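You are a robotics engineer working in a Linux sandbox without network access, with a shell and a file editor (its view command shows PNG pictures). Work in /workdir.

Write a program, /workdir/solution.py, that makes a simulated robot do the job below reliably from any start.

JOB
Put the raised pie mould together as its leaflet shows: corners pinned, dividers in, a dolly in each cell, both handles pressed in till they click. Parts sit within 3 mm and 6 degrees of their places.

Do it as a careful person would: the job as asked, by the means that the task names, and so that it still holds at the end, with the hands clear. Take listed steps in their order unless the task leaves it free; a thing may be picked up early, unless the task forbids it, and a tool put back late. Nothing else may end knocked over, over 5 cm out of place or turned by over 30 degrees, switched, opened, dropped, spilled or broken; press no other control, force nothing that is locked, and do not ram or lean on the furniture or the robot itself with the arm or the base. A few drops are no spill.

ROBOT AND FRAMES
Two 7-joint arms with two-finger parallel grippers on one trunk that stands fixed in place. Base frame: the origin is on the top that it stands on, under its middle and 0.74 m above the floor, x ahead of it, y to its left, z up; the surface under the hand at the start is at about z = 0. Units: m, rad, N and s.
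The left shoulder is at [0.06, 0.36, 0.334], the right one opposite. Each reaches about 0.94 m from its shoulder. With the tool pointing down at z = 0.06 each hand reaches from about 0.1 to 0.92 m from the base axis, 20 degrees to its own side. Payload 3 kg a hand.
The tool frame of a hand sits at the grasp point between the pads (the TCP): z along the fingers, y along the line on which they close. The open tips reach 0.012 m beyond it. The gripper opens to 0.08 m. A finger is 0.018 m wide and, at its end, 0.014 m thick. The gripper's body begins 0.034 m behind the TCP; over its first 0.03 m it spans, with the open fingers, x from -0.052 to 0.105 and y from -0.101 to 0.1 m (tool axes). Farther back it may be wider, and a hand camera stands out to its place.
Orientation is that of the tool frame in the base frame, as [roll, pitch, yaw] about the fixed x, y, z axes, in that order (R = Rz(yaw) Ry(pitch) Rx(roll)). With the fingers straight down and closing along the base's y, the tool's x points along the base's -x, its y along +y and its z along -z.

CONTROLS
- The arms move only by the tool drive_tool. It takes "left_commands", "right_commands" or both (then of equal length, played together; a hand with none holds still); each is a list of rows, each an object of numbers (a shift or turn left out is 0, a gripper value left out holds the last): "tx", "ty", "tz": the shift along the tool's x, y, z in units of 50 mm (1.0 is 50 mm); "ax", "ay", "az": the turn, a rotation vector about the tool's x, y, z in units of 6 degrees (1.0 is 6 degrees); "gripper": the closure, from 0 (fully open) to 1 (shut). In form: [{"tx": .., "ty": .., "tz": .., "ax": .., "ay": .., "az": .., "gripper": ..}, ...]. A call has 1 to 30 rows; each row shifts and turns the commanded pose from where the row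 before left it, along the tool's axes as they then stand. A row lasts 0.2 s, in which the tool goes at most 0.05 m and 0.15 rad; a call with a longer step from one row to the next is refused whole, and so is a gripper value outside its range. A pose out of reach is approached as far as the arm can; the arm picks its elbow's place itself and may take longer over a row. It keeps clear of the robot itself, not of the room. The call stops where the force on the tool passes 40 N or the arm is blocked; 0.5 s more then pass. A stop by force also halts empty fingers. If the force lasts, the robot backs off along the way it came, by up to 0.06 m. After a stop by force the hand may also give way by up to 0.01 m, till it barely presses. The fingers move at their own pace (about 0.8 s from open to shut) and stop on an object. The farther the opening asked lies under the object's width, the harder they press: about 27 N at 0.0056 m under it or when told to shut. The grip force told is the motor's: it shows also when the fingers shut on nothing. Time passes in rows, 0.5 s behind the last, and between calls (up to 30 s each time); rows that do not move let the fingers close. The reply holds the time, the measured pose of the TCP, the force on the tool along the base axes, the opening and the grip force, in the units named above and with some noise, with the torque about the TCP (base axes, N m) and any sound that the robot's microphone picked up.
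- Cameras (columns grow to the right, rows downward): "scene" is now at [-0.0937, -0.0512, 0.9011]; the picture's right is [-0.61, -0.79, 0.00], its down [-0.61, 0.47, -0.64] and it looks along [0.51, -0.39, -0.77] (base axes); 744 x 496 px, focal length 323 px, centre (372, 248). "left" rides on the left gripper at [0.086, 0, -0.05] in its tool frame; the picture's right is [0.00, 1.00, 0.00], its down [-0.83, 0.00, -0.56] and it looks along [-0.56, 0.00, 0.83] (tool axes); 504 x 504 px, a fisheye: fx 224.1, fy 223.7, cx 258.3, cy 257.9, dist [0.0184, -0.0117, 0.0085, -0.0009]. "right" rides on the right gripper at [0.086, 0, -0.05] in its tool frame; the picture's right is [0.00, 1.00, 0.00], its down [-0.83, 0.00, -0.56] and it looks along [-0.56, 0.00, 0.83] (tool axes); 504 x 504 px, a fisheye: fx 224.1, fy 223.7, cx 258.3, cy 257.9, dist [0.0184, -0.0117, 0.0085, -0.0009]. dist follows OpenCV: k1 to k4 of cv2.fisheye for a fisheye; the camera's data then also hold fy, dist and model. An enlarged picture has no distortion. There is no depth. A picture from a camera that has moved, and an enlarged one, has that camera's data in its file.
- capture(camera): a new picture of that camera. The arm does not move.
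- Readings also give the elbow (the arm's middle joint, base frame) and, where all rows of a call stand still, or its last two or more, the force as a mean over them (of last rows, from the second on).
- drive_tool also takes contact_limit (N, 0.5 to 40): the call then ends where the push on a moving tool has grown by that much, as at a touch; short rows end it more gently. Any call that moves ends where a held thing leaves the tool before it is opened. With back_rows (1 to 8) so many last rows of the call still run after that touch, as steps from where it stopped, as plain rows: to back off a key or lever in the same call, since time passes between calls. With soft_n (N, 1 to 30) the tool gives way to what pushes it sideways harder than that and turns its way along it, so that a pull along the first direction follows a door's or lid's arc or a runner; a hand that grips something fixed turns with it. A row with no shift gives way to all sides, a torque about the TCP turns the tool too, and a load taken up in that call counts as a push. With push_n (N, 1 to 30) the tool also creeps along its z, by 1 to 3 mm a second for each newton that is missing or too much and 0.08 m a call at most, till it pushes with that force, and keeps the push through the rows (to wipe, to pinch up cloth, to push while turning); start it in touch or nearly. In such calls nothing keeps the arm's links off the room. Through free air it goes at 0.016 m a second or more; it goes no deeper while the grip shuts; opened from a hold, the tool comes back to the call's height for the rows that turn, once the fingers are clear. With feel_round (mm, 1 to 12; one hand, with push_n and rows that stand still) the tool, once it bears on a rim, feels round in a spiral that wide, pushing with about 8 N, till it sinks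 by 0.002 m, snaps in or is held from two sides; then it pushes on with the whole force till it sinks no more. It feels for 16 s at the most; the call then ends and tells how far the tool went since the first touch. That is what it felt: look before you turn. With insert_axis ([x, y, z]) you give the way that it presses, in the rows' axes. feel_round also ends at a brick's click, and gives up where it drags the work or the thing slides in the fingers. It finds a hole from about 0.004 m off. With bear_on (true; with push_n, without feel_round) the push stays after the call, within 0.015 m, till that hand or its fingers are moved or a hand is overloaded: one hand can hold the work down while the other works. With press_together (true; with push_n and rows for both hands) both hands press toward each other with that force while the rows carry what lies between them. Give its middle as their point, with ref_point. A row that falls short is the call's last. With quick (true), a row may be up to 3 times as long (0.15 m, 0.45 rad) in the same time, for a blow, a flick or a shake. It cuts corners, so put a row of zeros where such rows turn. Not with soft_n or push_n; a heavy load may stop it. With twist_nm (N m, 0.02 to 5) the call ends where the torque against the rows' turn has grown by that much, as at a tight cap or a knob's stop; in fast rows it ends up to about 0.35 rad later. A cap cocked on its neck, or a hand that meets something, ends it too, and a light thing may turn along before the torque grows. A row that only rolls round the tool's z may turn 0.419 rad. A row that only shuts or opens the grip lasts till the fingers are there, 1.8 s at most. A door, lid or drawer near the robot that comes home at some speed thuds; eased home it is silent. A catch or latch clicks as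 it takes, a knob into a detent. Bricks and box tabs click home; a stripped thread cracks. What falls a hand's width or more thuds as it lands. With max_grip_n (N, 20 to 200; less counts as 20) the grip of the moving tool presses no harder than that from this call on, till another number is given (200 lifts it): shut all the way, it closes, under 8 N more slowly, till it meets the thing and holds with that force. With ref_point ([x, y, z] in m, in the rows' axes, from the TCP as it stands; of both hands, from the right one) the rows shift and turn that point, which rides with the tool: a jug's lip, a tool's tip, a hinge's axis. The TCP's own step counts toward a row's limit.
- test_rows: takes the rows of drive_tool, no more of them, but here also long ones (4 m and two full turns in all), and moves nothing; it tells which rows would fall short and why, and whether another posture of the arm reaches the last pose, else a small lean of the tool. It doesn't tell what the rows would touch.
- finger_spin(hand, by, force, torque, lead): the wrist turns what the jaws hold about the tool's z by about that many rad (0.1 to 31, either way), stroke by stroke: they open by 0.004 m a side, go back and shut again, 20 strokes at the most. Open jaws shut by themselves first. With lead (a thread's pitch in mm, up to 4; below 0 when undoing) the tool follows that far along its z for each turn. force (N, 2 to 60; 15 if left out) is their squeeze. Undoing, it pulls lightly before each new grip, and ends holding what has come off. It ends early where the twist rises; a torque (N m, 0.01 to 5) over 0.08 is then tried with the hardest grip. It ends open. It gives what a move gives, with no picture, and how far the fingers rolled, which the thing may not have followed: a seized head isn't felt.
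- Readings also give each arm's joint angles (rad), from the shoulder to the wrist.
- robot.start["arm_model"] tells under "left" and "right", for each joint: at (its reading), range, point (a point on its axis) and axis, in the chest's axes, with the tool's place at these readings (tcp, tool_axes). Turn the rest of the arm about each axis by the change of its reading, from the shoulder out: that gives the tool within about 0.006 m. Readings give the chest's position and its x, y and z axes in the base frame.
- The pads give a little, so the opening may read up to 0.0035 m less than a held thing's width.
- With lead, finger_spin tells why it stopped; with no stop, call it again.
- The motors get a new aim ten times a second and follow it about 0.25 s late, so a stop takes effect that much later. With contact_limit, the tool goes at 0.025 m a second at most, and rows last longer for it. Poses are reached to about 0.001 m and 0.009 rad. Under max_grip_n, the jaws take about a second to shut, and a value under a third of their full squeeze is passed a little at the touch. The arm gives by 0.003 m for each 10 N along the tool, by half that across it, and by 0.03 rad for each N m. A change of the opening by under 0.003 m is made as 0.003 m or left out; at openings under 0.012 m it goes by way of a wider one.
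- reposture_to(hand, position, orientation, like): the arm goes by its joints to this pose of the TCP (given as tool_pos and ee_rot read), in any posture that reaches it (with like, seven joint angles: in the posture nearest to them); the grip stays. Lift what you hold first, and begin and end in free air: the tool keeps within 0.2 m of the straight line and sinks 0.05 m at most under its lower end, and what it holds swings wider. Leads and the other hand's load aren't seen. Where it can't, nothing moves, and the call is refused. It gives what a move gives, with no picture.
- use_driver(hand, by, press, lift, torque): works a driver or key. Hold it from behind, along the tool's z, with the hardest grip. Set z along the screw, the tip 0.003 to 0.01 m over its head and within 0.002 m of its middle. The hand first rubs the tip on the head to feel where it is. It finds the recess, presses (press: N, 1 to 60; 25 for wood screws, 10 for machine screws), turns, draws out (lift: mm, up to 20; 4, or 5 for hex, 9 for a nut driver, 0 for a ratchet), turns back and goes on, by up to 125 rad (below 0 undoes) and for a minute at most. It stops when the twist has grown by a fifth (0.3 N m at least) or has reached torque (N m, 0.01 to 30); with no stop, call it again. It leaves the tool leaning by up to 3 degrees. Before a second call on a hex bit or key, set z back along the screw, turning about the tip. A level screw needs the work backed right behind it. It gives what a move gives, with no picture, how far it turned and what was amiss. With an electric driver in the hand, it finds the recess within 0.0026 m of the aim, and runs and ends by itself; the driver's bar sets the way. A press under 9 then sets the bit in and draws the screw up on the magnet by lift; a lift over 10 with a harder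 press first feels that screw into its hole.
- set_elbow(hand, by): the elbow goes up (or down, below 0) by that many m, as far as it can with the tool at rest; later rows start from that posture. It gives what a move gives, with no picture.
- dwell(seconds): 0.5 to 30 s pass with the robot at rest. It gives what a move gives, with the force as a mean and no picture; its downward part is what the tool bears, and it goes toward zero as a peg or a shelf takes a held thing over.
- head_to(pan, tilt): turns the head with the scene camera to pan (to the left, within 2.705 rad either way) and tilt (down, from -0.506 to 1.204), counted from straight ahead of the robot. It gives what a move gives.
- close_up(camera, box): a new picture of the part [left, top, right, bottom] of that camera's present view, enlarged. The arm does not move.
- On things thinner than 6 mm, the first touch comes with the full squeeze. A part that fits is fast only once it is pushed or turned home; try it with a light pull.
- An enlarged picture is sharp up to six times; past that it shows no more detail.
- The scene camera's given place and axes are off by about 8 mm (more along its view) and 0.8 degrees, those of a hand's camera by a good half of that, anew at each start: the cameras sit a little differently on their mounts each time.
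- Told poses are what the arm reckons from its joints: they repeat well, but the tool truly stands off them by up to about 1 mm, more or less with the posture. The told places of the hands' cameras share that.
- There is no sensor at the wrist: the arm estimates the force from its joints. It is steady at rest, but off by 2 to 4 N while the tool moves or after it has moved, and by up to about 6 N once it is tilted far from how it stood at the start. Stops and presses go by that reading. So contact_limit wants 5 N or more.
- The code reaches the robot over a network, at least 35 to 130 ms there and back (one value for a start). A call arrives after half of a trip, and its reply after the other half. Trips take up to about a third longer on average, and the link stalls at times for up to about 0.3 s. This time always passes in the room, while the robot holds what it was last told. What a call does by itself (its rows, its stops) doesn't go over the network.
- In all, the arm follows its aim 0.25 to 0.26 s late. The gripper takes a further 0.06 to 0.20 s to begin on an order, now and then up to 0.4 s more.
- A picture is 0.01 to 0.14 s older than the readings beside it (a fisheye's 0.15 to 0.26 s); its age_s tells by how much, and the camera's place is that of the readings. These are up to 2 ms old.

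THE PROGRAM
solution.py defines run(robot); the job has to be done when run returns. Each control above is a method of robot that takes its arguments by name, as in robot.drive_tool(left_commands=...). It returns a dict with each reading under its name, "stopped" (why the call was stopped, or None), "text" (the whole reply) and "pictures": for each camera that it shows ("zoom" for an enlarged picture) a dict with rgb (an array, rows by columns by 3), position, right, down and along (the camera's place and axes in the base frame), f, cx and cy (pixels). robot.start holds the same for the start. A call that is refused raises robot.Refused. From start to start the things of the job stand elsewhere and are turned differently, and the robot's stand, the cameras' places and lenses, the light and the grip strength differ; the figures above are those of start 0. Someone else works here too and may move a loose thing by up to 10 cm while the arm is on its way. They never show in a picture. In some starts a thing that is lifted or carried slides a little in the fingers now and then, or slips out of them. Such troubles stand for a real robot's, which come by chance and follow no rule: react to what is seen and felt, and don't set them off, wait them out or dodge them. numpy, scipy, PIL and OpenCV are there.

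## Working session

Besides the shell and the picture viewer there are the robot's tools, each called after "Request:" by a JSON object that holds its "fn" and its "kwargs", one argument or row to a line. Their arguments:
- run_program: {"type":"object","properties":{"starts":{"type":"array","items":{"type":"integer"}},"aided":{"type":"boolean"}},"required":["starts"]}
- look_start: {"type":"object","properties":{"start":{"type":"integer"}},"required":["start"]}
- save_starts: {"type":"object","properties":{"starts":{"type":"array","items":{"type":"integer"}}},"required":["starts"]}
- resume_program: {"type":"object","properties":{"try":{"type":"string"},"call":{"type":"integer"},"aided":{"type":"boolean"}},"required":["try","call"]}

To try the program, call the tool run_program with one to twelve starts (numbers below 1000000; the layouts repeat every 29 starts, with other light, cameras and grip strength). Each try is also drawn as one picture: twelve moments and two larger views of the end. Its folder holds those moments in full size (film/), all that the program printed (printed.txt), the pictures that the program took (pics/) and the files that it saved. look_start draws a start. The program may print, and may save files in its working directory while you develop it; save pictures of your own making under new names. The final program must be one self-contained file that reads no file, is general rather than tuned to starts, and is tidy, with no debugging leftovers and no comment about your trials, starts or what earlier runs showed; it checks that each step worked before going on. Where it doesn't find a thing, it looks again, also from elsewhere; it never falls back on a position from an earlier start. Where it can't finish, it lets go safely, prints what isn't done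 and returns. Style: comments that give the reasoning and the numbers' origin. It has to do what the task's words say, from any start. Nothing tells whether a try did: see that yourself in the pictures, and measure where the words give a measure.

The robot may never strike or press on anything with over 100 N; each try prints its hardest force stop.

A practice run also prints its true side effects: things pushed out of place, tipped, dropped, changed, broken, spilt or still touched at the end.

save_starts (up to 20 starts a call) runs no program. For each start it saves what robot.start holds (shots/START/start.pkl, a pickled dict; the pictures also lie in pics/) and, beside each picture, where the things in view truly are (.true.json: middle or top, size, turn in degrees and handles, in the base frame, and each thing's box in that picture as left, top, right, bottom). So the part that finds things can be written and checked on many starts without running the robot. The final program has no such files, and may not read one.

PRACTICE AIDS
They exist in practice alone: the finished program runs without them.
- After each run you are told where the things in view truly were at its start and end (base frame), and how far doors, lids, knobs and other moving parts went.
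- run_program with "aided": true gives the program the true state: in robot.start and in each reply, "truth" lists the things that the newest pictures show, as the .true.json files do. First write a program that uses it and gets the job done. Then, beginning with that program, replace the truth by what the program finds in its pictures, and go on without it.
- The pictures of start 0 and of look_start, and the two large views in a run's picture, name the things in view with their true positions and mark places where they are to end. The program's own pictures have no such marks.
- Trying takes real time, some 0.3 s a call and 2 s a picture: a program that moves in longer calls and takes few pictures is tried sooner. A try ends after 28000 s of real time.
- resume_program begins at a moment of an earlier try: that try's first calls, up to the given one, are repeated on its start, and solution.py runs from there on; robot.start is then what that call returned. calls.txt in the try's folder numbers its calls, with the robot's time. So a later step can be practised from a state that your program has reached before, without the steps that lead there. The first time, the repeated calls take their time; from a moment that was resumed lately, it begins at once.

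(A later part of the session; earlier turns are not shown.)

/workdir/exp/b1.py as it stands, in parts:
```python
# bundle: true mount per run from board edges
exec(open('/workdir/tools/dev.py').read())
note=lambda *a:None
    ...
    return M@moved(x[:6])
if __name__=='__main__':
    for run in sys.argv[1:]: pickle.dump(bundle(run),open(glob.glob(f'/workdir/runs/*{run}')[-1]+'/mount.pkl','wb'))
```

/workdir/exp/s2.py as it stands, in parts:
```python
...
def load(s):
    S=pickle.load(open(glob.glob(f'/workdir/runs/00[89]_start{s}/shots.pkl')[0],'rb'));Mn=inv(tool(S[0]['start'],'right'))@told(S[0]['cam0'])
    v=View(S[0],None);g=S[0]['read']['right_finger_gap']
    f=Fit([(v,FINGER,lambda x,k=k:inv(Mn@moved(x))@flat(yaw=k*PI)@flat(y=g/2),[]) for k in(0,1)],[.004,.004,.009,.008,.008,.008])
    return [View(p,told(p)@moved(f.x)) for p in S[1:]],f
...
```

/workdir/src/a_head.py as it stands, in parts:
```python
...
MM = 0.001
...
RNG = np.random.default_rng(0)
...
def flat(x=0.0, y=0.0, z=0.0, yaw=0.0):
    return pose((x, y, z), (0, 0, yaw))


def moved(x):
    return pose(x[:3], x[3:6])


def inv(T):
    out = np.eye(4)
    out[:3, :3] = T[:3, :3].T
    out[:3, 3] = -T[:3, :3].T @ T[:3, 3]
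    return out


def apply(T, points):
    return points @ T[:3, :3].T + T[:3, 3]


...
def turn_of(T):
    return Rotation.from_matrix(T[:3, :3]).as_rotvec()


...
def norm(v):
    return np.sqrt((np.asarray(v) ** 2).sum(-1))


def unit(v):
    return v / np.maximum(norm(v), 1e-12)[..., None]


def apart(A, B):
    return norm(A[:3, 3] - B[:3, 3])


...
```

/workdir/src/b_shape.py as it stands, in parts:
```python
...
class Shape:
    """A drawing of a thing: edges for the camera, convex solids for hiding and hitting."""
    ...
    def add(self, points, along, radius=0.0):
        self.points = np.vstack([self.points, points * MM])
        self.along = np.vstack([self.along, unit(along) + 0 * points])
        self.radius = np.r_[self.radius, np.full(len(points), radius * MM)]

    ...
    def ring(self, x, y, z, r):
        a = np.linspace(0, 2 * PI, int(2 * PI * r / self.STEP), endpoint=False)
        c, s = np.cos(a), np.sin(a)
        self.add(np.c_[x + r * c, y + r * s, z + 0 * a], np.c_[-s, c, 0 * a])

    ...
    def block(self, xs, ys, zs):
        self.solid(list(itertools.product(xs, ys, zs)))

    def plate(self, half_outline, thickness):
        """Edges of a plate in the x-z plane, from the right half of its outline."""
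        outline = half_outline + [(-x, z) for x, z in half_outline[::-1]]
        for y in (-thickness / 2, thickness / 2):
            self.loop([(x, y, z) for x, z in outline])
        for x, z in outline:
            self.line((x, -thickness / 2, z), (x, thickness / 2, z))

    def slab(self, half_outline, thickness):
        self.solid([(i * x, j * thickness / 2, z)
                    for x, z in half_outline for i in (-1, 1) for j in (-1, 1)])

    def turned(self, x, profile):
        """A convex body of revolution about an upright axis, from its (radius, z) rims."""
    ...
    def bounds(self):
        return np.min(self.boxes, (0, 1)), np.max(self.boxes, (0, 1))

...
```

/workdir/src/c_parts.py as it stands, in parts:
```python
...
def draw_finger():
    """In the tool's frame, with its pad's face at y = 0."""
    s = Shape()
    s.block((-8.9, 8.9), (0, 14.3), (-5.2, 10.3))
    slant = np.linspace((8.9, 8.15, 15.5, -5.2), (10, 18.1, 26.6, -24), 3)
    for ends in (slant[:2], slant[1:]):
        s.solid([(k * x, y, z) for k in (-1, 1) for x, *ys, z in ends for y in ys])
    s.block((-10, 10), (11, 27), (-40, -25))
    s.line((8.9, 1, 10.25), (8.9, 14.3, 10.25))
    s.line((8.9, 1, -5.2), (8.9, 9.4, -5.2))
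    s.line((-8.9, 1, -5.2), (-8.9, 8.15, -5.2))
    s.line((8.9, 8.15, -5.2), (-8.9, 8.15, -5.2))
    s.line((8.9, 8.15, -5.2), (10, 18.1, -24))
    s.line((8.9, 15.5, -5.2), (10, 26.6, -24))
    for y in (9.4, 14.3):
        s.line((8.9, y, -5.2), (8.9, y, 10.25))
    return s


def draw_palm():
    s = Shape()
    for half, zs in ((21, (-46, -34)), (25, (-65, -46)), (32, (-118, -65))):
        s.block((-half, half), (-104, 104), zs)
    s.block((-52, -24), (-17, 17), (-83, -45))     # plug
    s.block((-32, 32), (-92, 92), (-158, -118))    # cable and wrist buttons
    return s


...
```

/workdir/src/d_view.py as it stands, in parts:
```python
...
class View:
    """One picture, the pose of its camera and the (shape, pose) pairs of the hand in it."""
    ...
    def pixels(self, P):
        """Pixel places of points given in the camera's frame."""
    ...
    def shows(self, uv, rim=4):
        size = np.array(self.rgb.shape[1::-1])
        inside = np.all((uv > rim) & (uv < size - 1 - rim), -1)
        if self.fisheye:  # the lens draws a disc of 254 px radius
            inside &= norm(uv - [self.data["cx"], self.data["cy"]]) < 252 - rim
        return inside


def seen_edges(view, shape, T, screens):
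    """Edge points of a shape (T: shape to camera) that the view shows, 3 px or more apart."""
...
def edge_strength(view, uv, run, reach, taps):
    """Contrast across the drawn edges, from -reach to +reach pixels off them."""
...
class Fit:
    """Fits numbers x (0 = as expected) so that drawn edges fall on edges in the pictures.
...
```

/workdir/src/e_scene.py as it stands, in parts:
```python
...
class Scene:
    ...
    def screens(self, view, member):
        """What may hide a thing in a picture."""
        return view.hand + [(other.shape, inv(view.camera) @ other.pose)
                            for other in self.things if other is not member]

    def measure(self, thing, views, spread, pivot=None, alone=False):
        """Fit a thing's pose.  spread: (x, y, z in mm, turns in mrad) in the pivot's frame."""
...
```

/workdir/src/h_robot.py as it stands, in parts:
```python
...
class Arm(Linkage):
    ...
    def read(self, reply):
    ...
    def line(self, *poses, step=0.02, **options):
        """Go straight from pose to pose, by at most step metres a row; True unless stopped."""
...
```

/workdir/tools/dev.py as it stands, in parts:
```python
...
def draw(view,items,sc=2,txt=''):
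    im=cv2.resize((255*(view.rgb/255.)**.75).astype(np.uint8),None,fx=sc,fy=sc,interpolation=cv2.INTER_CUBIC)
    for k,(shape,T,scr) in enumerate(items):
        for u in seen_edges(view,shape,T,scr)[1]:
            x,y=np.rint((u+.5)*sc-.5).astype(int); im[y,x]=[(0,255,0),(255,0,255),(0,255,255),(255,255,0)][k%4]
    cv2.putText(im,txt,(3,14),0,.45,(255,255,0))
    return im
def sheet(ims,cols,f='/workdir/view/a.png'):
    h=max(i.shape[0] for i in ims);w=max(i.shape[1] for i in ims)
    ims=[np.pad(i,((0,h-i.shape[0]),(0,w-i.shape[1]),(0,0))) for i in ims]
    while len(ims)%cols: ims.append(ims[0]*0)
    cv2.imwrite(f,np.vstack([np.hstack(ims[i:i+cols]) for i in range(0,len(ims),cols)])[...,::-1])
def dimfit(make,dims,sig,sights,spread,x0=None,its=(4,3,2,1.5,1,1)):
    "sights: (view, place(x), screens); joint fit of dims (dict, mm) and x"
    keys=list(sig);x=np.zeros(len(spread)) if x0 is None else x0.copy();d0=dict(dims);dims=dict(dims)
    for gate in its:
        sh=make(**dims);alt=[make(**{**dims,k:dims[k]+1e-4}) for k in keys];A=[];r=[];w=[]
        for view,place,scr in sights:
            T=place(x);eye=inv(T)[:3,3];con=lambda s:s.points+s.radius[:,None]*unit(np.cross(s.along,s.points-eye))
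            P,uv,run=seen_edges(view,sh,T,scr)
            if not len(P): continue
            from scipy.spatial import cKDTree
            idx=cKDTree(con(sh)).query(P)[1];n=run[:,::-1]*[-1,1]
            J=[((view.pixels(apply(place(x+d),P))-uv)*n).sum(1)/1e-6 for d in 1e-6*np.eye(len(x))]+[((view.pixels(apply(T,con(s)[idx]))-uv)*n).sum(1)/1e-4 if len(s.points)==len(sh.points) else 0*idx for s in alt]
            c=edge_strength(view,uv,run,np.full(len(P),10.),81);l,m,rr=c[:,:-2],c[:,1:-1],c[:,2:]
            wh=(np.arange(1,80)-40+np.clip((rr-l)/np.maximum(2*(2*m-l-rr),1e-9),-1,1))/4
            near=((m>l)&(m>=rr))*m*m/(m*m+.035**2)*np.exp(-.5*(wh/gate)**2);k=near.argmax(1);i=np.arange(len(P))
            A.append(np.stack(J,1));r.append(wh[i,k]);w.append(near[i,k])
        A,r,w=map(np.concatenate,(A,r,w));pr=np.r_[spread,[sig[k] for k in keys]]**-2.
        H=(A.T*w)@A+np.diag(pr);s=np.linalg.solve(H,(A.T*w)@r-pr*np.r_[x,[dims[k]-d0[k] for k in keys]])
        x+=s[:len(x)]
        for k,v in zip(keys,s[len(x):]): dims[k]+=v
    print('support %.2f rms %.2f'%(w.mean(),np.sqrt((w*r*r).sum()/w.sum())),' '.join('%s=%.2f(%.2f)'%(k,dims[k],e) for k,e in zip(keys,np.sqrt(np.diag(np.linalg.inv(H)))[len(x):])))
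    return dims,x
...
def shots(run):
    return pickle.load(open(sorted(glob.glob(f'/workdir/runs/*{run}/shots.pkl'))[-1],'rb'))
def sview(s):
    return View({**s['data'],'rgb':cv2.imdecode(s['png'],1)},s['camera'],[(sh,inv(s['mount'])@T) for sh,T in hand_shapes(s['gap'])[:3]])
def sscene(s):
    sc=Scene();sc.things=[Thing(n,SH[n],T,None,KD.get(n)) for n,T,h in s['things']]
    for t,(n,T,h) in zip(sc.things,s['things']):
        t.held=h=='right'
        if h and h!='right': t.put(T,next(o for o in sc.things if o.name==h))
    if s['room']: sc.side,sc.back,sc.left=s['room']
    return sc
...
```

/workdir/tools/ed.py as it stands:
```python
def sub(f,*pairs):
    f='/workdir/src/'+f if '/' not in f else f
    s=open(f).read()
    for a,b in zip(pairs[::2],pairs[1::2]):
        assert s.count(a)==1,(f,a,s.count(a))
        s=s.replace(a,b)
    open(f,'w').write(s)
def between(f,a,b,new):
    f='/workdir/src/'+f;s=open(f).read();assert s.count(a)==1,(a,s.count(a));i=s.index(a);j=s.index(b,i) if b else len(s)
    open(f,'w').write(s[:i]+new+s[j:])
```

View /workdir/view/a.png

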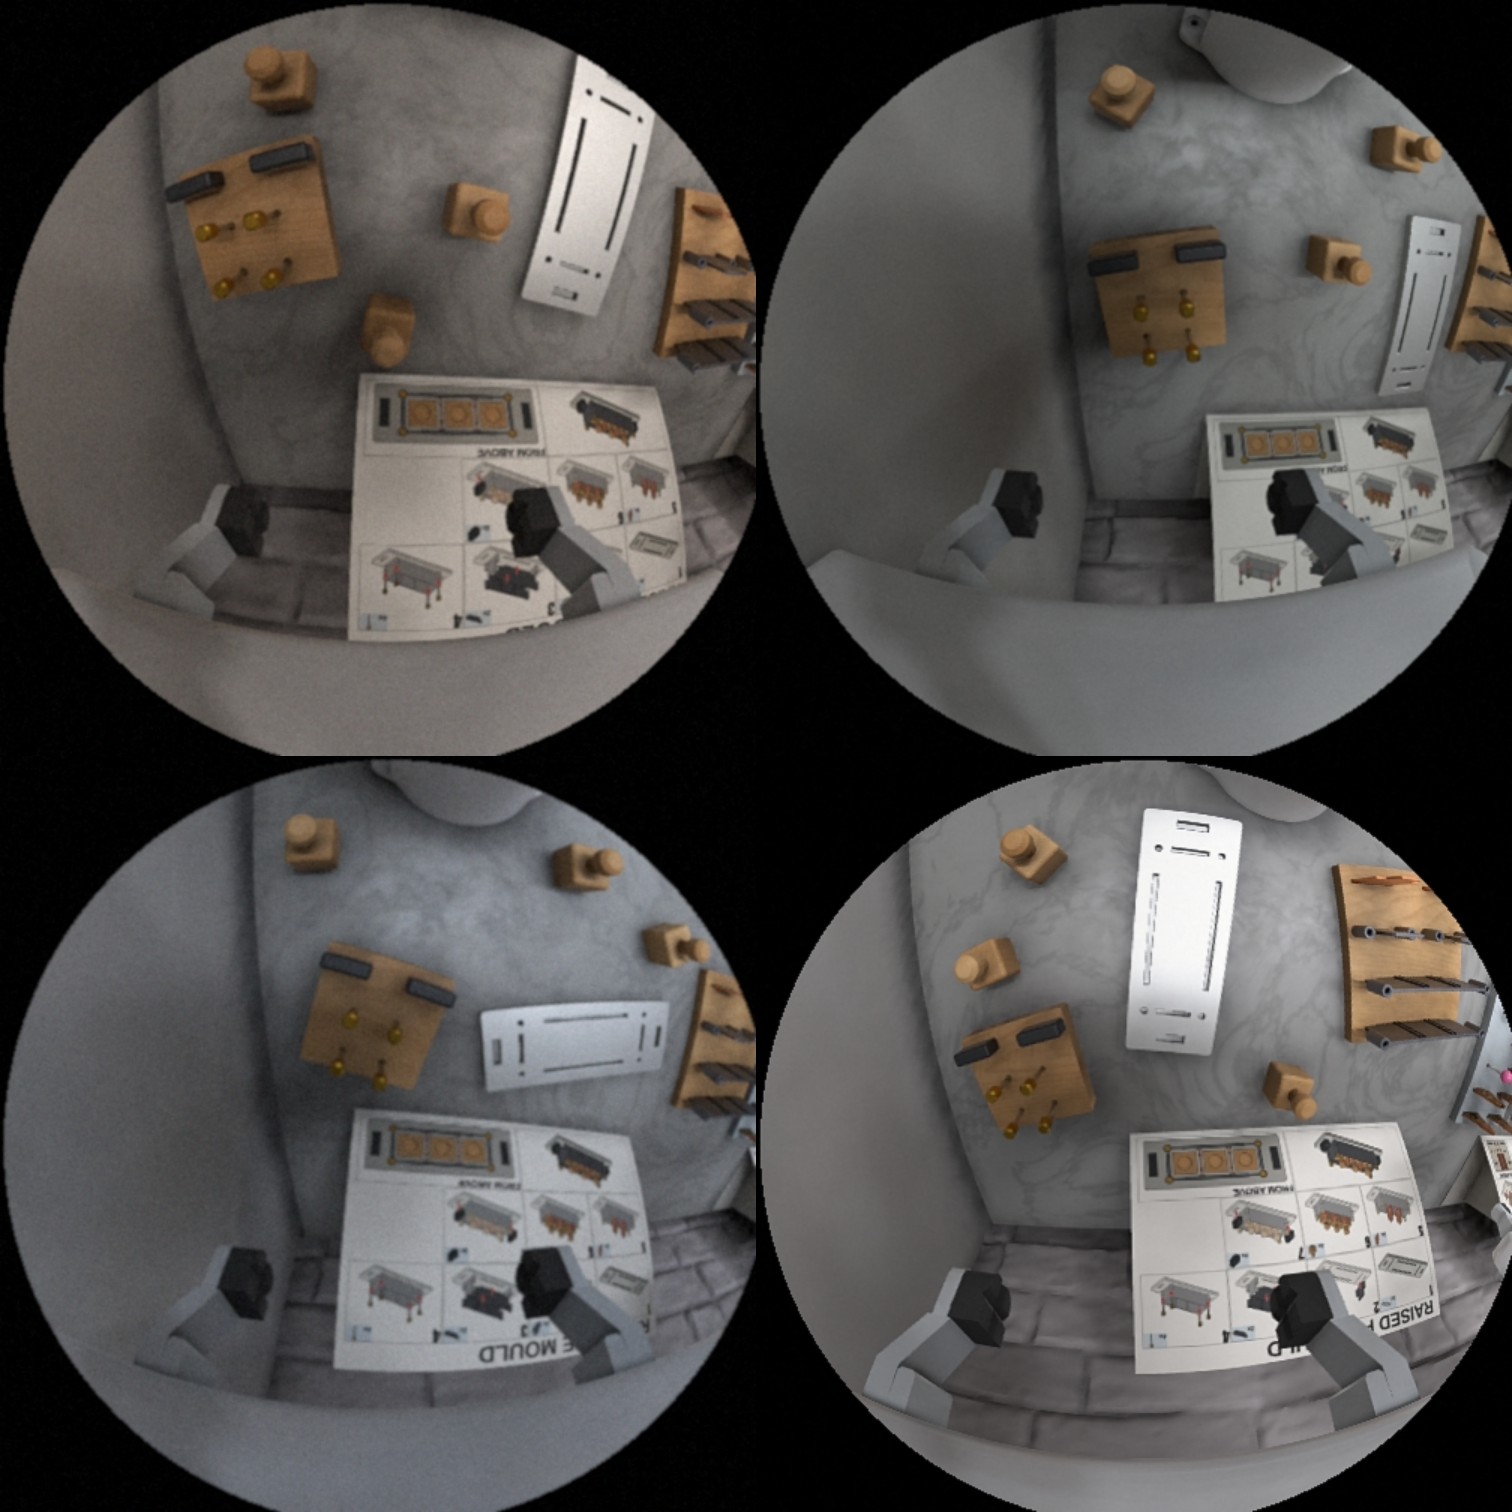

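```bash
cd /workdir && export OMP_NUM_THREADS=1 && cat > exp/c1.py <<'E'
exec(open('/workdir/tools/dev.py').read())
import json,os
note=lambda *a:None
RUNS=[os.path.basename(os.path.dirname(f)) for f in sorted(glob.glob('/workdir/runs/*/mount.pkl'))]
def start_view(run):
    d=json.load(open(f'/workdir/runs/{run}/pics/000_right.json'));d['rgb']=cv2.imread(f'/workdir/runs/{run}/pics/000_right.png')[...,::-1]
    return View(d,None)
def hand(gap,xa=8.9,zt=10.25,zb=-5.2,xb=-8.9,y1=9.4,y1t=9.4,y2=14.3,y2t=14.3,y3=8.15,y4=18.1,y5=15.5,y6=26.6,xc=10,y7=8.15,y8=18.1,y9=8.15,px=17,pz=-36.,zc=-5.2):
    s=Shape();g=gap/MM/2
    for k in (-1,1):
        L=lambda a,b:s.line((a[0],k*(a[1]+g),a[2]),(b[0],k*(b[1]+g),b[2]))
        L((xa,2,zt),(xa,13,zt));L((xa,2,zb),(xa,9,zb));L((-xa,2,zc),(-xa,8,zc))
        L((8.9,y3,zb),(-8.9,y3,zc));L((8.9,y9,-5.2),(10,y4,-24));L((8.9,y5,-5.2),(10,y6,-24));L((-8.9,y7,-5.2),(-10,y8,-24))
        L((xa,y1,-5),(xa,y1t,10));L((xa,y2,-5),(xa,y2t,10))
    s.line((px,-75,pz),(px,75,pz))
    return s
if __name__=='__main__':
    # palm edge by triangulation
    A=[];b=[]
    for run in RUNS:
        M=pickle.load(open(f'/workdir/runs/{run}/mount.pkl','rb'));s=shots(run)[1];v=sview(s)
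        best=[]
        for z in np.arange(-42,-30,.05):
            P=np.c_[np.full(60,17),np.linspace(-12,12,60),np.full(60,z)]*MM;uv=v.pixels(apply(inv(M),P))
            best.append((np.median(edge_strength(v,uv,np.tile([1.,0],(60,1)),np.full(60,1.),3)[:,1]),z))
        c,z=max(best);e=M[:3,3]/MM;d=unit(np.array([17-e[0],z-e[2]]));n=np.array([-d[1],d[0]]);A.append(n);b.append(n@[17,z]);print(run,e.round(1),round(z,2),round(c,2))
    x=np.linalg.lstsq(np.array(A),np.array(b),rcond=None)[0];print(x,np.array(A)@x-b)
E
python3 exp/c1.py
```

```text
015_start34 [ 87.7   3.9 -47.5] -32.8 0.14
015_start41 [ 81.8   1.7 -48.7] -32.95 0.69
015_start52 [ 82.2   7.3 -46. ] -35.4 0.3
016_start40 [ 87.8  -0.6 -50.7] -34.45 0.16
016_start42 [ 83.9  -2.4 -46.2] -33.45 0.27
016_start43 [ 90.4  -3.2 -52.7] -35.05 0.27
016_start46 [ 85.3   0.3 -50.9] -35.1 0.17
016_start49 [ 88.6   0.5 -52.7] -35.4 0.17
016_start50 [ 82.2  -3.4 -37.2] -31.05 0.37
016_start53 [ 92.6  -0.3 -57.4] -35.35 0.34
016_start55 [ 86.3  -2.6 -48. ] -35.0 0.18
016_start81 [ 88.9  -3.2 -59.9] -35.2 0.27
[  3.593 -31.292] [ 1.253  1.555 -1.912 -0.07   0.391 -0.523 -0.69  -0.845  1.498 -0.146 -1.168  0.669]
```

```bash
cd /workdir && export OMP_NUM_THREADS=1 && cat > /tmp/k.py <<'E'
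__name__='x'
exec(open('/workdir/exp/c1.py').read())
ims=[]
for run in RUNS:
    M=pickle.load(open(f'/workdir/runs/{run}/mount.pkl','rb'));s=shots(run)[1];v=sview(s)
    im=draw(v,[(hand(s['gap'],pz=-35.2),inv(M),[])],1,run);u=v.pixels(apply(inv(M),np.array([0,0,-.012])))
    y=int(u[1])-110;im=im[max(y,0):y+260].copy();cv2.putText(im,run,(3,14),0,.45,(255,255,0));ims.append(im)
sheet(ims,3)
E
python3 /tmp/k.py
```

```text
Traceback (most recent call last):
  File "/tmp/k.py", line 6, in <module>
    im=draw(v,[(hand(s['gap'],pz=-35.2),inv(M),[])],1,run);u=v.pixels(apply(inv(M),np.array([0,0,-.012])))
  File "<string>", line 14, in draw
  File "/workdir/src/d_view.py", line 41, in seen_edges
    keep = keep[~shape.hides(eye, points[keep], -0.1 * MM)]
                 ~~~~~~~~~~~^^^^^^^^^^^^^^^^^^^^^^^^^^^^^^
  File "/workdir/src/b_shape.py", line 90, in hides
    low, high = self.bounds()
                ~~~~~~~~~~~^^
  File "/workdir/src/b_shape.py", line 82, in bounds
    return np.min(self.boxes, (0, 1)), np.max(self.boxes, (0, 1))
           ~~~~~~^^^^^^^^^^^^^^^^^^^^
numpy.exceptions.AxisError: axis 1 is out of bounds for array of dimension 1
```

View /workdir/view/a.png

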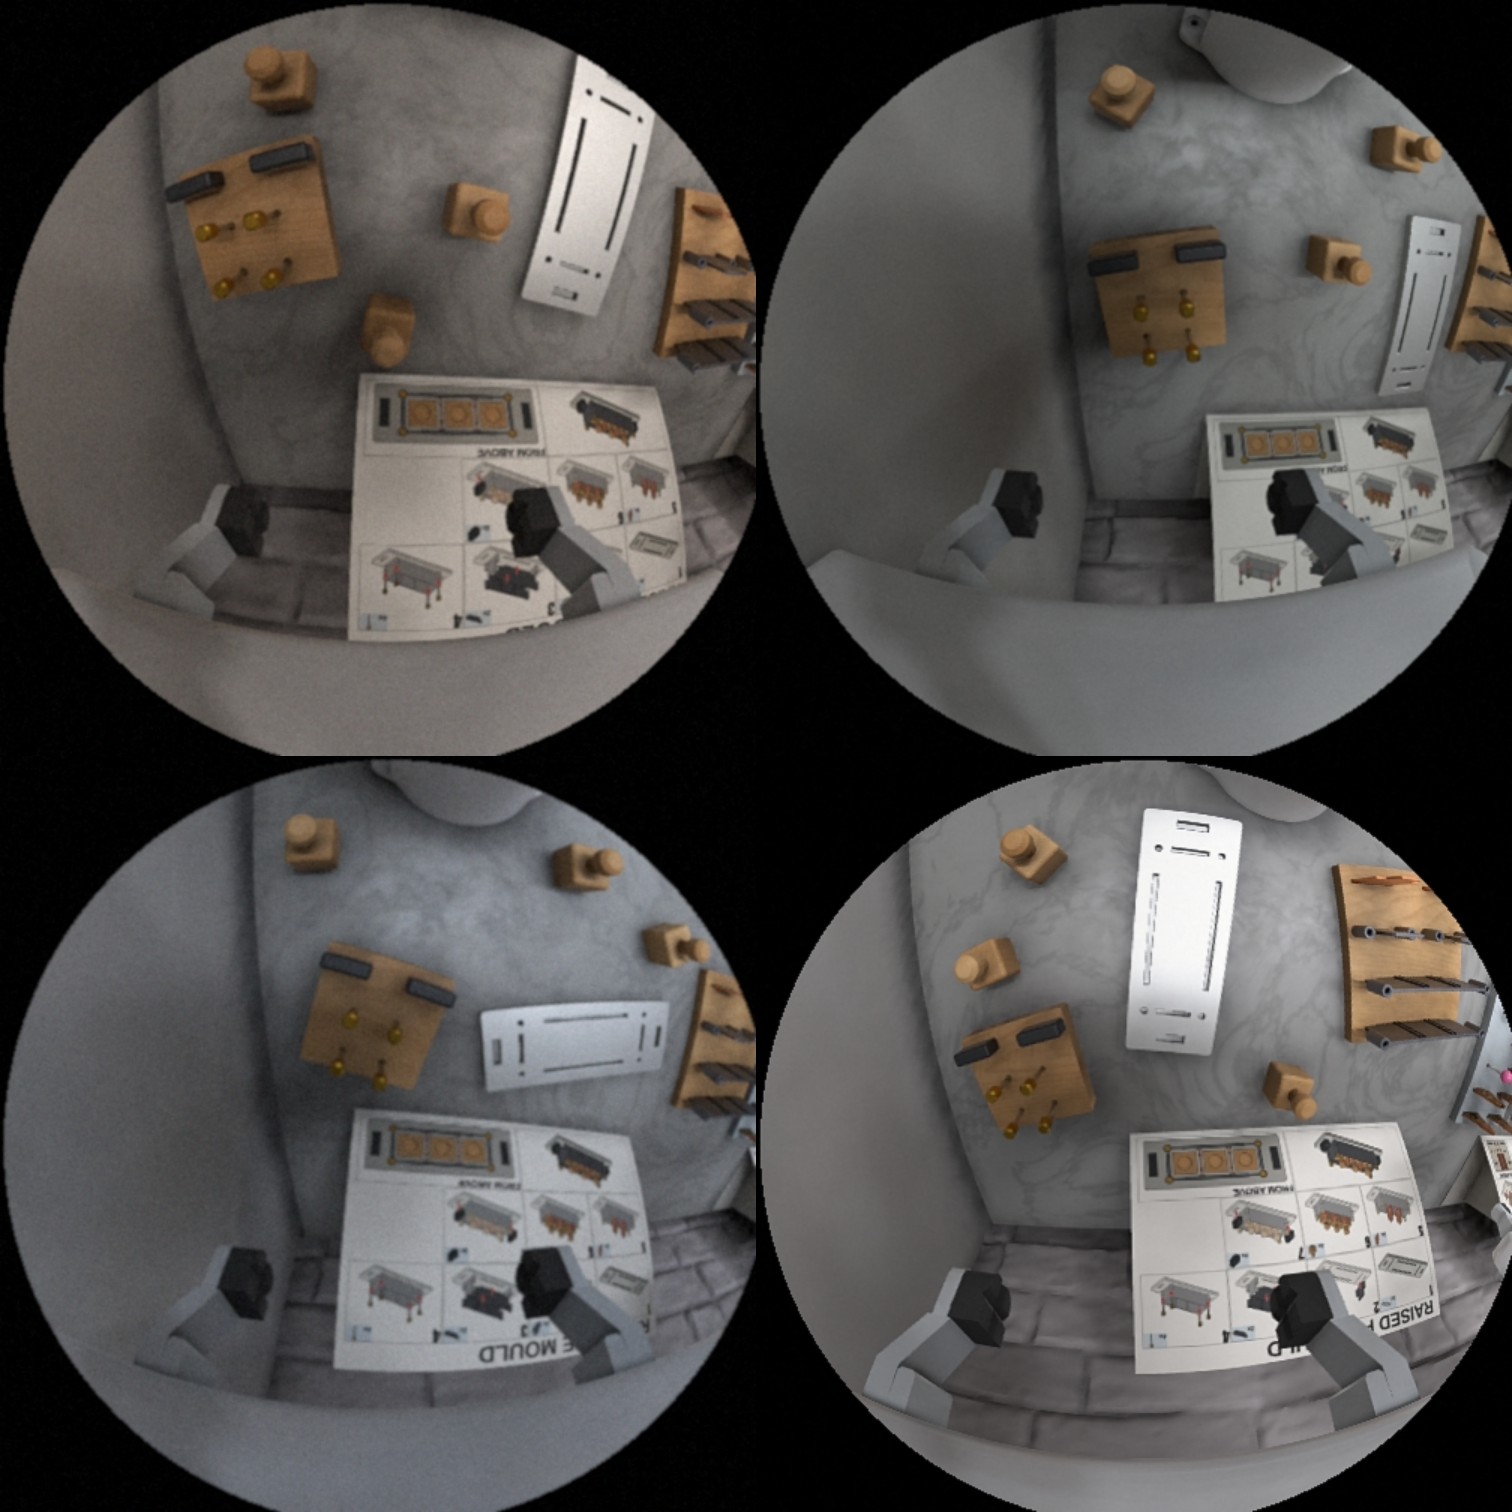

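```bash
cd /workdir && export OMP_NUM_THREADS=1 && sed -i 's/    s=Shape();g=gap\/MM\/2/    s=Shape();g=gap\/MM\/2;s.block((-200,-199),(0,1),(-200,-199))/' exp/c1.py && python3 /tmp/k.py && echo ok
```

```text
ok
```

View /workdir/view/a.png

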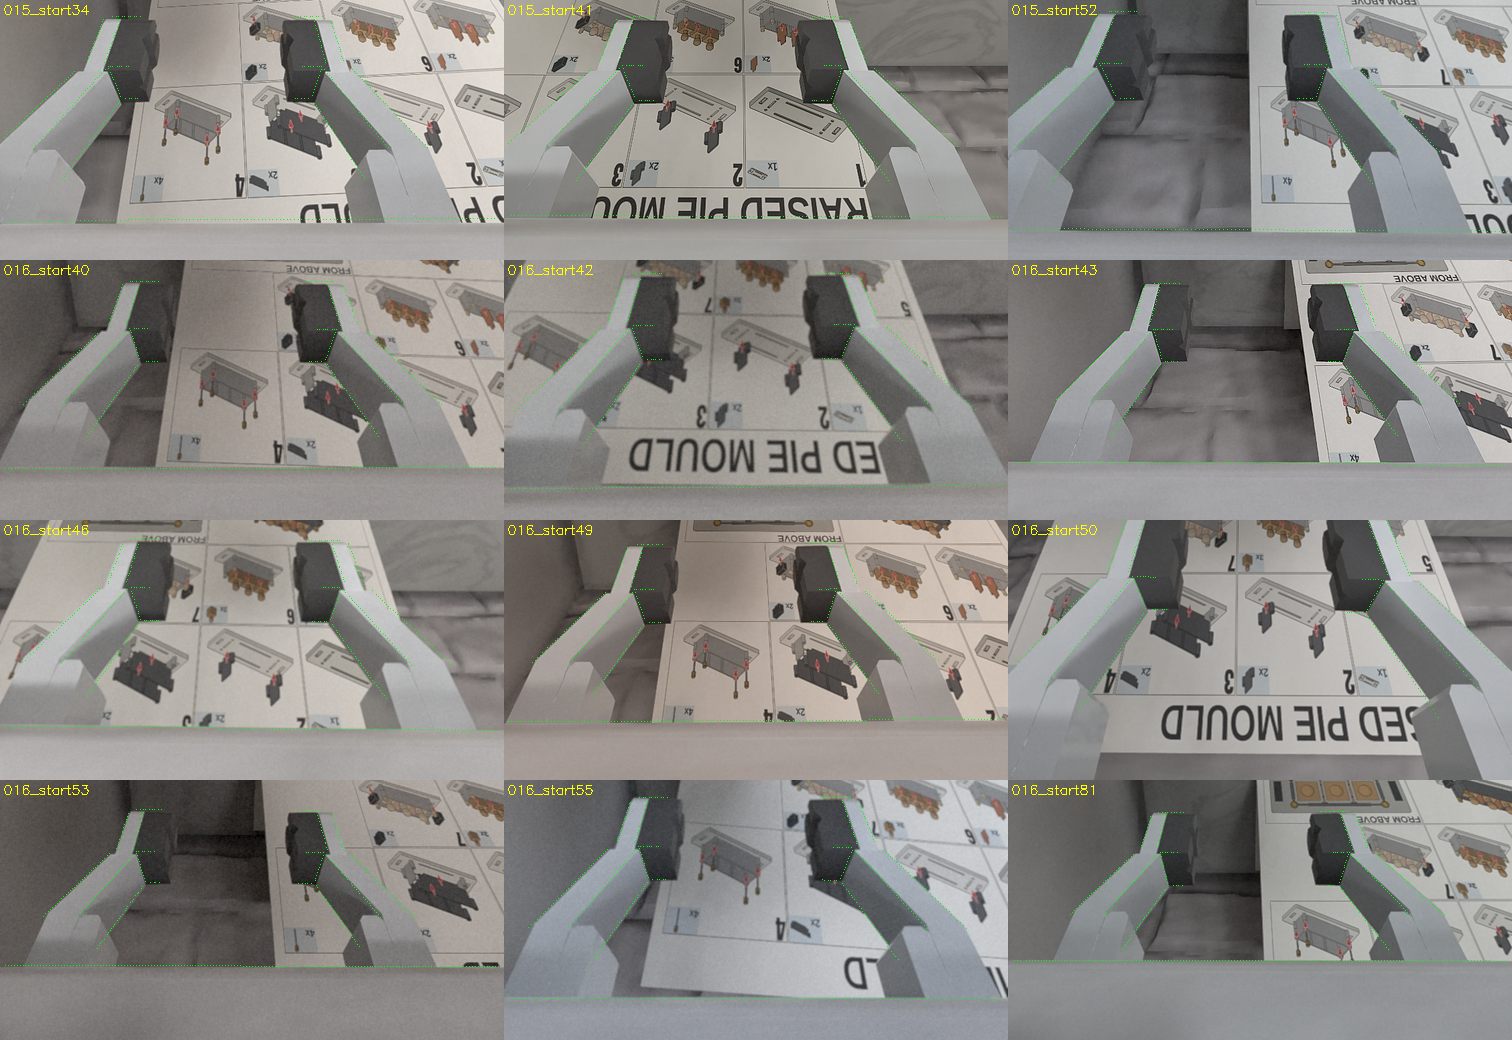

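```bash
cd /workdir && export OMP_NUM_THREADS=1 && cat > exp/c2.py <<'E'
__name__='x'
exec(open('/workdir/exp/c1.py').read())
def hand(gap,zt=10.25,zb=-5.2,y1=9.4,y1t=9.4,y2=14.3,y2t=14.3,y3=8.15,y4=18.1,y5=15.5,y6=26.6,y7=8.15,y8=18.1,y9=8.15,px=17,pz=-35.2,zc=-5.2,pz2=-35.2,xa=8.9,y3b=8.15):
    s=Shape();g=gap/MM/2;s.block((-200,-199),(0,1),(-200,-199));s.ids=[]
    def line(a,b,n):
        a,b=np.array(a),np.array(b);s.add(np.linspace(a,b,n+2)[1:-1],b-a);s.ids+=[len(set(s.ids))]*n
    for k in (-1,1):
        L=lambda a,b,n:line((a[0],k*(a[1]+g),a[2]),(b[0],k*(b[1]+g),b[2]),n)
        L((xa,2,zt),(xa,13,zt),18);L((xa,2,zb),(xa,9,zb),12);L((-xa,2,zc),(-xa,8,zc),10)
        L((xa,y3,zb),(-xa,y3b,zc),28);L((xa,y9,-5.2),(10,y4,-24),30);L((xa,y5,-5.2),(10,y6,-24),30);L((-xa,y7,-5.2),(-9.7,y7+.7*(y8-y7),-18.4),22)
        L((xa,y1,-5),(xa,y1t,10),24);L((xa,y2,-5),(xa,y2t,9),24)
    line((px,-50,pz),(px,50,pz),160);line((px,-80,pz2),(px,-50,pz),50);line((px,80,pz2),(px,50,pz),50)
    return s
import inspect
dims={k:v.default for k,v in list(inspect.signature(hand).parameters.items())[1:]};keys=list(dims);d0=dict(dims)
def crest(view,uv,run,gate):
    c=edge_strength(view,uv,run,np.full(len(uv),10.),81);l,m,rr=c[:,:-2],c[:,1:-1],c[:,2:]
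    wh=(np.arange(1,80)-40+np.clip((rr-l)/np.maximum(2*(2*m-l-rr),1e-9),-1,1))/4
    near=((m>l)&(m>=rr))*m*m/(m*m+.035**2)*np.exp(-.5*(wh/gate)**2);k=near.argmax(1);i=np.arange(len(uv))
    return wh[i,k],near[i,k]
D=[]
for run in RUNS:
    S=shots(run);M=pickle.load(open(f'/workdir/runs/{run}/mount.pkl','rb'))
    D.append((M,[(start_view(run),.08)]+[(sview(s),.04) for s in S[:8] if abs(s['gap']-.04)<.001]))
X=np.zeros((len(D),6));N=len(keys)
for gate in (3,3,2,1.5,1,.8,.7,.7):
    H=np.diag(np.r_[[1/2**2]*N,np.tile([1/.0007**2]*3+[1/.0015**2]*3,len(D))]);g=-H@np.r_[[dims[k]-d0[k] for k in keys],X.ravel()];st=[]
    for n,(M,vs) in enumerate(D):
        for v,gap in vs:
            sh=hand(gap,**dims);f=lambda x,P:v.pixels(apply(inv(M@moved(x)),P));uv=f(X[n],sh.points);run=f(X[n],sh.points+sh.along*.0006)-uv
            ok=v.shows(uv);wl=np.minimum(norm(run)/3,1)*ok;run=unit(run);nm=run[:,::-1]*[-1,1];J=np.zeros((len(uv),len(g)))
            for i,k in enumerate(keys): J[:,i]=((f(X[n],hand(gap,**{**dims,k:dims[k]+1e-3}).points)-uv)*nm).sum(1)/1e-3
            for i,d in enumerate(1e-6*np.eye(6)): J[:,N+6*n+i]=((f(X[n]+d,sh.points)-uv)*nm).sum(1)/1e-6
            r,w=crest(v,uv,run,gate);st.append(np.c_[sh.ids,r,w,wl,0*r+v.fisheye+(gap>.05)]);w=w*wl;H+=(J.T*w)@J;g+=(J.T*w)@r
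    s=np.linalg.solve(H,g);X+=s[N:].reshape(-1,6)
    for k,e in zip(keys,s): dims[k]+=e
print({k:round(v,2) for k,v in dims.items()});print(np.sqrt(np.diag(np.linalg.inv(H)))[:N]);print(X*1000);print(X.std(0)*1000)
st=np.vstack(st)
for i in range(21):
    print(i,end=' ')
    for c in range(3):
        a=st[(st[:,0]==i)&(st[:,4]==c)];w=a[:,2]*a[:,3]+1e-9;print('| sup %.2f mean %5.2f rms %.2f'%(w.sum()/(a[:,3].sum()+1e-6),(w*a[:,1]).sum()/w.sum(),np.sqrt((w*a[:,1]**2).sum()/w.sum())),end=' ')
    print()
pickle.dump({r:M@moved(x) for r,(M,_),x in zip(RUNS,D,X)},open('/workdir/exp/mounts2.pkl','wb'))
E
time python3 exp/c2.py
```

```text
{'zt': np.float64(9.49), 'zb': np.float64(-5.72), 'y1': np.float64(9.39), 'y1t': np.float64(9.31), 'y2': np.float64(14.49), 'y2t': np.float64(14.35), 'y3': np.float64(8.28), 'y4': np.float64(18.32), 'y5': np.float64(15.24), 'y6': np.float64(26.21), 'y7': np.float64(7.14), 'y8': np.float64(18.08), 'y9': np.float64(7.49), 'px': np.float64(16.21), 'pz': np.float64(-35.16), 'zc': np.float64(-5.9), 'pz2': np.float64(-35.2), 'xa': np.float64(8.5), 'y3b': np.float64(8.09)}
[0.198 0.195 0.034 0.035 0.039 0.04  0.036 0.134 0.137 0.141 0.133 0.113 0.131 0.146 0.196 0.207 0.197 0.085 0.051]
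[[-0.277  0.483  0.605  4.17  -1.944 -1.059]
 [ 0.373  0.204  0.229  3.045 -2.873  0.413]
 [ 0.265  0.344  0.404  1.585 -1.96  -0.272]
 [-0.005  0.284 -0.192  1.648 -2.675 -1.429]
 [ 0.166  0.279 -0.154  0.716 -0.627  0.955]
 [ 0.355  0.191  0.049 -2.532 -0.114  0.918]
 [ 0.79   0.186  0.037 -1.953 -2.743 -3.182]
 [ 0.241  0.251  0.272  0.853 -0.841  0.834]
 [-0.401  0.126  0.044 -5.837  1.837  1.392]
 [-0.204  0.406  0.427  0.175 -0.533  0.706]
 [-0.233  0.291 -0.072 -0.33  -0.575 -0.378]
 [-0.22   0.339  0.275 -1.682 -0.337  0.051]]
[0.338 0.097 0.237 2.588 1.318 1.241]
0 | sup 0.81 mean -0.07 rms 0.37 | sup 0.85 mean  0.02 rms 0.31 | sup 0.83 mean -0.03 rms 0.34 
1 | sup 0.72 mean -0.00 rms 0.36 | sup 0.75 mean  0.01 rms 0.34 | sup 0.81 mean -0.00 rms 0.36 
2 | sup 0.87 mean -0.22 rms 0.34 | sup 0.93 mean  0.10 rms 0.26 | sup 0.88 mean  0.23 rms 0.33 
3 | sup 0.87 mean  0.06 rms 0.36 | sup 0.94 mean -0.06 rms 0.23 | sup 0.93 mean  0.06 rms 0.26 
4 | sup 0.85 mean  0.03 rms 0.28 | sup 0.87 mean  0.02 rms 0.29 | sup 0.86 mean  0.06 rms 0.30 
5 | sup 0.86 mean -0.05 rms 0.30 | sup 0.77 mean  0.06 rms 0.34 | sup 0.66 mean  0.10 rms 0.34 
6 | sup 0.75 mean -0.25 rms 0.41 | sup 0.81 mean  0.02 rms 0.32 | sup 0.74 mean -0.07 rms 0.31 
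7 | sup 0.93 mean  0.03 rms 0.25 | sup 0.95 mean  0.04 rms 0.21 | sup 0.94 mean -0.00 rms 0.23 
8 | sup 0.86 mean -0.04 rms 0.30 | sup 0.80 mean -0.17 rms 0.39 | sup 0.77 mean -0.16 rms 0.29 
9 | sup 0.86 mean -0.01 rms 0.33 | sup 0.88 mean -0.02 rms 0.30 | sup 0.89 mean  0.04 rms 0.29 
10 | sup 0.85 mean -0.04 rms 0.32 | sup 0.85 mean -0.01 rms 0.26 | sup 0.90 mean  0.03 rms 0.26 
11 | sup 0.93 mean  0.04 rms 0.25 | sup 0.90 mean -0.15 rms 0.31 | sup 0.76 mean -0.40 rms 0.49 
12 | sup 0.92 mean -0.08 rms 0.28 | sup 0.93 mean  0.13 rms 0.24 | sup 0.92 mean -0.09 rms 0.28 
13 | sup 0.87 mean -0.04 rms 0.28 | sup 0.91 mean  0.10 rms 0.28 | sup 0.93 mean  0.01 rms 0.25 
14 | sup 0.76 mean  0.04 rms 0.33 | sup 0.75 mean -0.04 rms 0.34 | sup 0.83 mean  0.06 rms 0.31 
15 | sup 0.86 mean -0.16 rms 0.34 | sup 0.85 mean -0.12 rms 0.32 | sup 0.87 mean -0.09 rms 0.34 
16 | sup 0.85 mean  0.26 rms 0.38 | sup 0.91 mean -0.21 rms 0.30 | sup 0.95 mean -0.05 rms 0.22 
17 | sup 0.74 mean -0.17 rms 0.40 | sup 0.75 mean -0.04 rms 0.33 | sup 0.80 mean -0.15 rms 0.32 
18 | sup 0.75 mean -0.07 rms 0.32 | sup 0.80 mean  0.04 rms 0.28 | sup 0.77 mean  0.05 rms 0.29 
19 | sup 0.90 mean -0.18 rms 0.21 | sup 0.83 mean -0.01 rms 0.26 | sup 0.81 mean -0.09 rms 0.25 
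20 | sup 0.55 mean  0.58 rms 0.74 | sup 0.82 mean -0.09 rms 0.32 | sup 0.79 mean -0.02 rms 0.31 
real	0m24.887s
user	0m23.280s
sys	0m1.334s
```

```bash
cd /workdir && export OMP_NUM_THREADS=1 && cp -r src /tmp/src016 && python3 - <<'E'
exec(open('/workdir/tools/ed.py').read())
between('c_parts.py','    s.line((8.9, 1, 10.25), (8.9, 14.3, 10.25))','def draw_palm','''    return s


def draw_hand_edges(gap):
    """What the hand's camera sees of the palm and of the fingers at that opening."""
    s = Shape()
    s.line((16.2, -80, -35.15), (16.2, 80, -35.15))
    edges = [((8.5, 1, 9.5), (8.5, 14, 9.5)), ((8.5, 1, -5.7), (8.5, 9.5, -5.7)),
             ((-8.5, 1, -5.9), (-8.5, 8.5, -5.9)), ((8.5, 8.3, -5.7), (-8.5, 8.1, -5.9)),
             ((8.5, 9.4, -5), (8.5, 9.3, 10)), ((8.5, 14.5, -5), (8.5, 14.35, 9)),
             ((8.5, 7.5, -5.2), (10, 18.3, -24)), ((8.5, 15.25, -5.2), (10, 26.2, -24)),
             ((-8.5, 7.15, -5.2), (-9.7, 14.8, -18.4))]
    for ends, side in itertools.product(np.array(edges) + (0, gap / MM / 2, 0), (-1, 1)):
        s.line(*ends * (1, side, 1))
    return s


''')
sub('b_shape.py','''        low, high = self.bounds()
        beside''','''        low, high = self.bounds() if self.solids else np.zeros((2, 3))
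        beside''')
E
cat > exp/c3.py <<'E'
exec(open('/workdir/tools/dev.py').read())
import json,os
note=lambda *a:None
M0=shots('016_start40')[1]['told_mount'];print(M0)
def load(f):
    d=json.load(open(f[:-3]+'json'));d['rgb']=cv2.imread(f)[...,::-1];return View(d,None)
def cal(vs,M,spread):
    f=Fit([(v,draw_hand_edges(g),lambda x:inv(M@moved(x)),[]) for v,g in vs],np.array(spread)*.001);return f.support,M@moved(f.x)
fs=sorted(glob.glob('/workdir/shots/*/pics/000_right.png')+glob.glob('/workdir/shots/*/pics/000_left.png')+glob.glob('/workdir/runs/016*/pics/000_right.png'))
R=[]
for f in fs:
    v=[(load(f),.08)];t=time.time();o=[]
    for k in range(4):
        s,M=cal(v,M0,(5,5,8,8,8,8));s2,M=cal(v,M,(1,1,2,8,8,8));o.append((s2,s,M))
    s2,s,M=max(o,key=lambda r:r[0]);D=inv(M0)@M;R.append(np.r_[D[:3,3],turn_of(D)]*1000)
    if min(r[0] for r in o)<s2-.05 or s2<.6: print(f[9:],np.round([r[1] for r in o],2),np.round([r[0] for r in o],2),R[-1].round(1),'%.1fs'%(time.time()-t))
print(len(fs),np.mean(R,0),np.std(R,0),abs(np.array(R)).max(0))
E
python3 exp/c3.py
```

```text
[[-0.001 -0.826 -0.564  0.086]
 [ 1.    -0.001 -0.001  0.001]
 [ 0.    -0.564  0.826 -0.049]
 [ 0.     0.     0.     1.   ]]
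70 [-1.403  0.893 -0.868  1.567 -2.273 -1.213] [2.646 2.485 5.935 5.57  4.395 4.147] [ 7.847  6.372 15.684 16.32  12.522 11.026]
```

```bash
cd /workdir && export OMP_NUM_THREADS=1 && cat > exp/d1.py <<'E'
# collect all close views of each kind, re-based on the better mounts
exec(open('/workdir/tools/dev.py').read())
import inspect
from scipy.spatial import cKDTree
note=lambda *a:None
MT=pickle.load(open('/workdir/exp/mounts2.pkl','rb'))
def reshots(run):
    M=MT[run];return [dict(s,camera=s['camera']@inv(s['mount'])@M,mount=M) for s in shots(run)]
def crest(view,uv,run,gate):
    c=edge_strength(view,uv,run,np.full(len(uv),10.),81);l,m,rr=c[:,:-2],c[:,1:-1],c[:,2:]
    wh=(np.arange(1,80)-40+np.clip((rr-l)/np.maximum(2*(2*m-l-rr),1e-9),-1,1))/4
    near=((m>l)&(m>=rr))*m*m/(m*m+.035**2)*np.exp(-.5*(wh/gate)**2);k=near.argmax(1);i=np.arange(len(uv))
    return wh[i,k],near[i,k]
def collect(name,runs,near=.2,minsup=.42,most=14):
    out=[]
    for run in runs:
        got=[]
        for n,s in enumerate(reshots(run)):
            if n<6 or s['data']['f']<330: continue
            v=None
            for k,(nm,T,h) in enumerate(s['things']):
                if nm==name and apart(T@flat(z=.04),s['camera'])<near: got.append((n,k,s))
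        for i in RNG.permutation(len(got))[:most]:
            n,k,s=got[i];v=sview(s);sc=sscene(s);t=sc.things[k];f=sc.measure(t,[v],(1,1,1,12,8,8))
            if f.support>minsup and f.count>120: out.append((v,inv(v.camera)@t.pose,f.x.copy(),sc.screens(v,t),f'{run}:{n}'))
    print(name,len(out));return out
def refit(make,obs,gates=(3,2,1.5,1,1,.8),spread=(1,1,.5,12,8,8),fix=()):
    dims={k:v.default for k,v in inspect.signature(make).parameters.items()};keys=[k for k in dims if k not in fix];d0=dict(dims);P6=np.diag((np.array(spread)*.001)**-2.)*3
    for gate in gates:
        sh=make(**dims);alt=[make(**{**dims,k:dims[k]+1e-5}) for k in keys];H=np.eye(len(keys));g=-np.array([dims[k]-d0[k] for k in keys]);back=[];sw=sn=0
        for v,T0,x,scr,_ in obs:
            T=T0@moved(x);eye=inv(T)[:3,3];con=lambda s:s.points+s.radius[:,None]*unit(np.cross(s.along,s.points-eye))
            P,uv,run=seen_edges(v,sh,T,scr);idx=cKDTree(con(sh)).query(P)[1];n=run[:,::-1]*[-1,1]
            A=np.stack([((v.pixels(apply(T0@moved(x+d),P))-uv)*n).sum(1)/1e-6 for d in 1e-6*np.eye(6)],1)
            B=np.stack([((v.pixels(apply(T,con(s)[idx]))-uv)*n).sum(1)/1e-5 if len(s.points)==len(sh.points) else 0*idx for s in alt],1)
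            r,w=crest(v,uv,run,gate);sw+=w.sum();sn+=len(w);Ai=np.linalg.inv((A.T*w)@A+P6);AB=(A.T*w)@B;ga=(A.T*w)@r-P6@x
            H+=(B.T*w)@B-AB.T@Ai@AB;g+=(B.T*w)@r-AB.T@Ai@ga;back.append((x,Ai,ga,AB))
        s=np.linalg.solve(H,g)
        for x,Ai,ga,AB in back: x+=Ai@(ga-AB@s)
        for k,e in zip(keys,s): dims[k]+=e
    print('support %.3f'%(sw/sn),' '.join('%s=%.2f(%.2f)'%(k,dims[k],e) for k,e in zip(keys,np.sqrt(np.diag(np.linalg.inv(H))))),'mean x',np.mean([o[2] for o in obs],0)*1000)
    return make(**dims)
def show(sh,obs,idx,cols=3,sc=1):
    sheet([draw(obs[i][0],[(sh,obs[i][1]@moved(obs[i][2]),obs[i][3])],sc,obs[i][4]) for i in idx],cols)
E
cat > exp/d2.py <<'E'
exec(open('/workdir/exp/d1.py').read())
def long(tx=60,ex=81.8,h=68,ch=2.5,kx=90,k0=37,k1=67.3,kr=7.2,fr=4.45,th=4,gc=29.6,gi=2.3,go=5.3,ry=5,rt=65,z8=8):
    s=Shape();o=[(tx-1.5,0),(tx,1.5),(tx,z8),(ex-ch,z8),(ex,z8+ch),(ex,h)];s.plate(o,th);s.slab(o[:3],th);s.slab(o[3:],th)
    for x in (-kx,kx): s.turned(x,[(kr,k0),(kr,k1)]);s.ring(x,0,k1,fr)
    for c in (-gc,gc):
        for k in (-1,1):
            s.block(sorted((c+k*gi,c+k*go)),(-ry,-2),(8,rt))
            for e in (gi,go): s.line((c+k*e,-ry,9),(c+k*e,-ry,61))
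    return s
obs=collect('long wall',list(MT));sh=refit(long,obs,fix=('rt',))
sharp=[i for i,o in enumerate(obs) if o[4][9:11] in('41','43','34','81')];show(sh,obs,RNG.permutation(sharp)[:6],3,1.1)
E
time python3 exp/d2.py
```

```text
long wall 69
support 0.816 tx=60.11(0.34) ex=81.92(0.07) h=68.82(0.11) ch=2.93(0.13) kx=89.77(0.08) k0=37.83(0.14) k1=68.47(0.12) kr=7.24(0.01) fr=4.46(0.03) th=3.82(0.01) gc=29.78(0.03) gi=2.04(0.01) go=5.41(0.01) ry=4.92(0.03) z8=9.24(0.17) mean x [-0.024 -0.001  0.004 -0.578  0.294  1.602]
real	0m19.654s
user	0m18.376s
sys	0m0.998s
```

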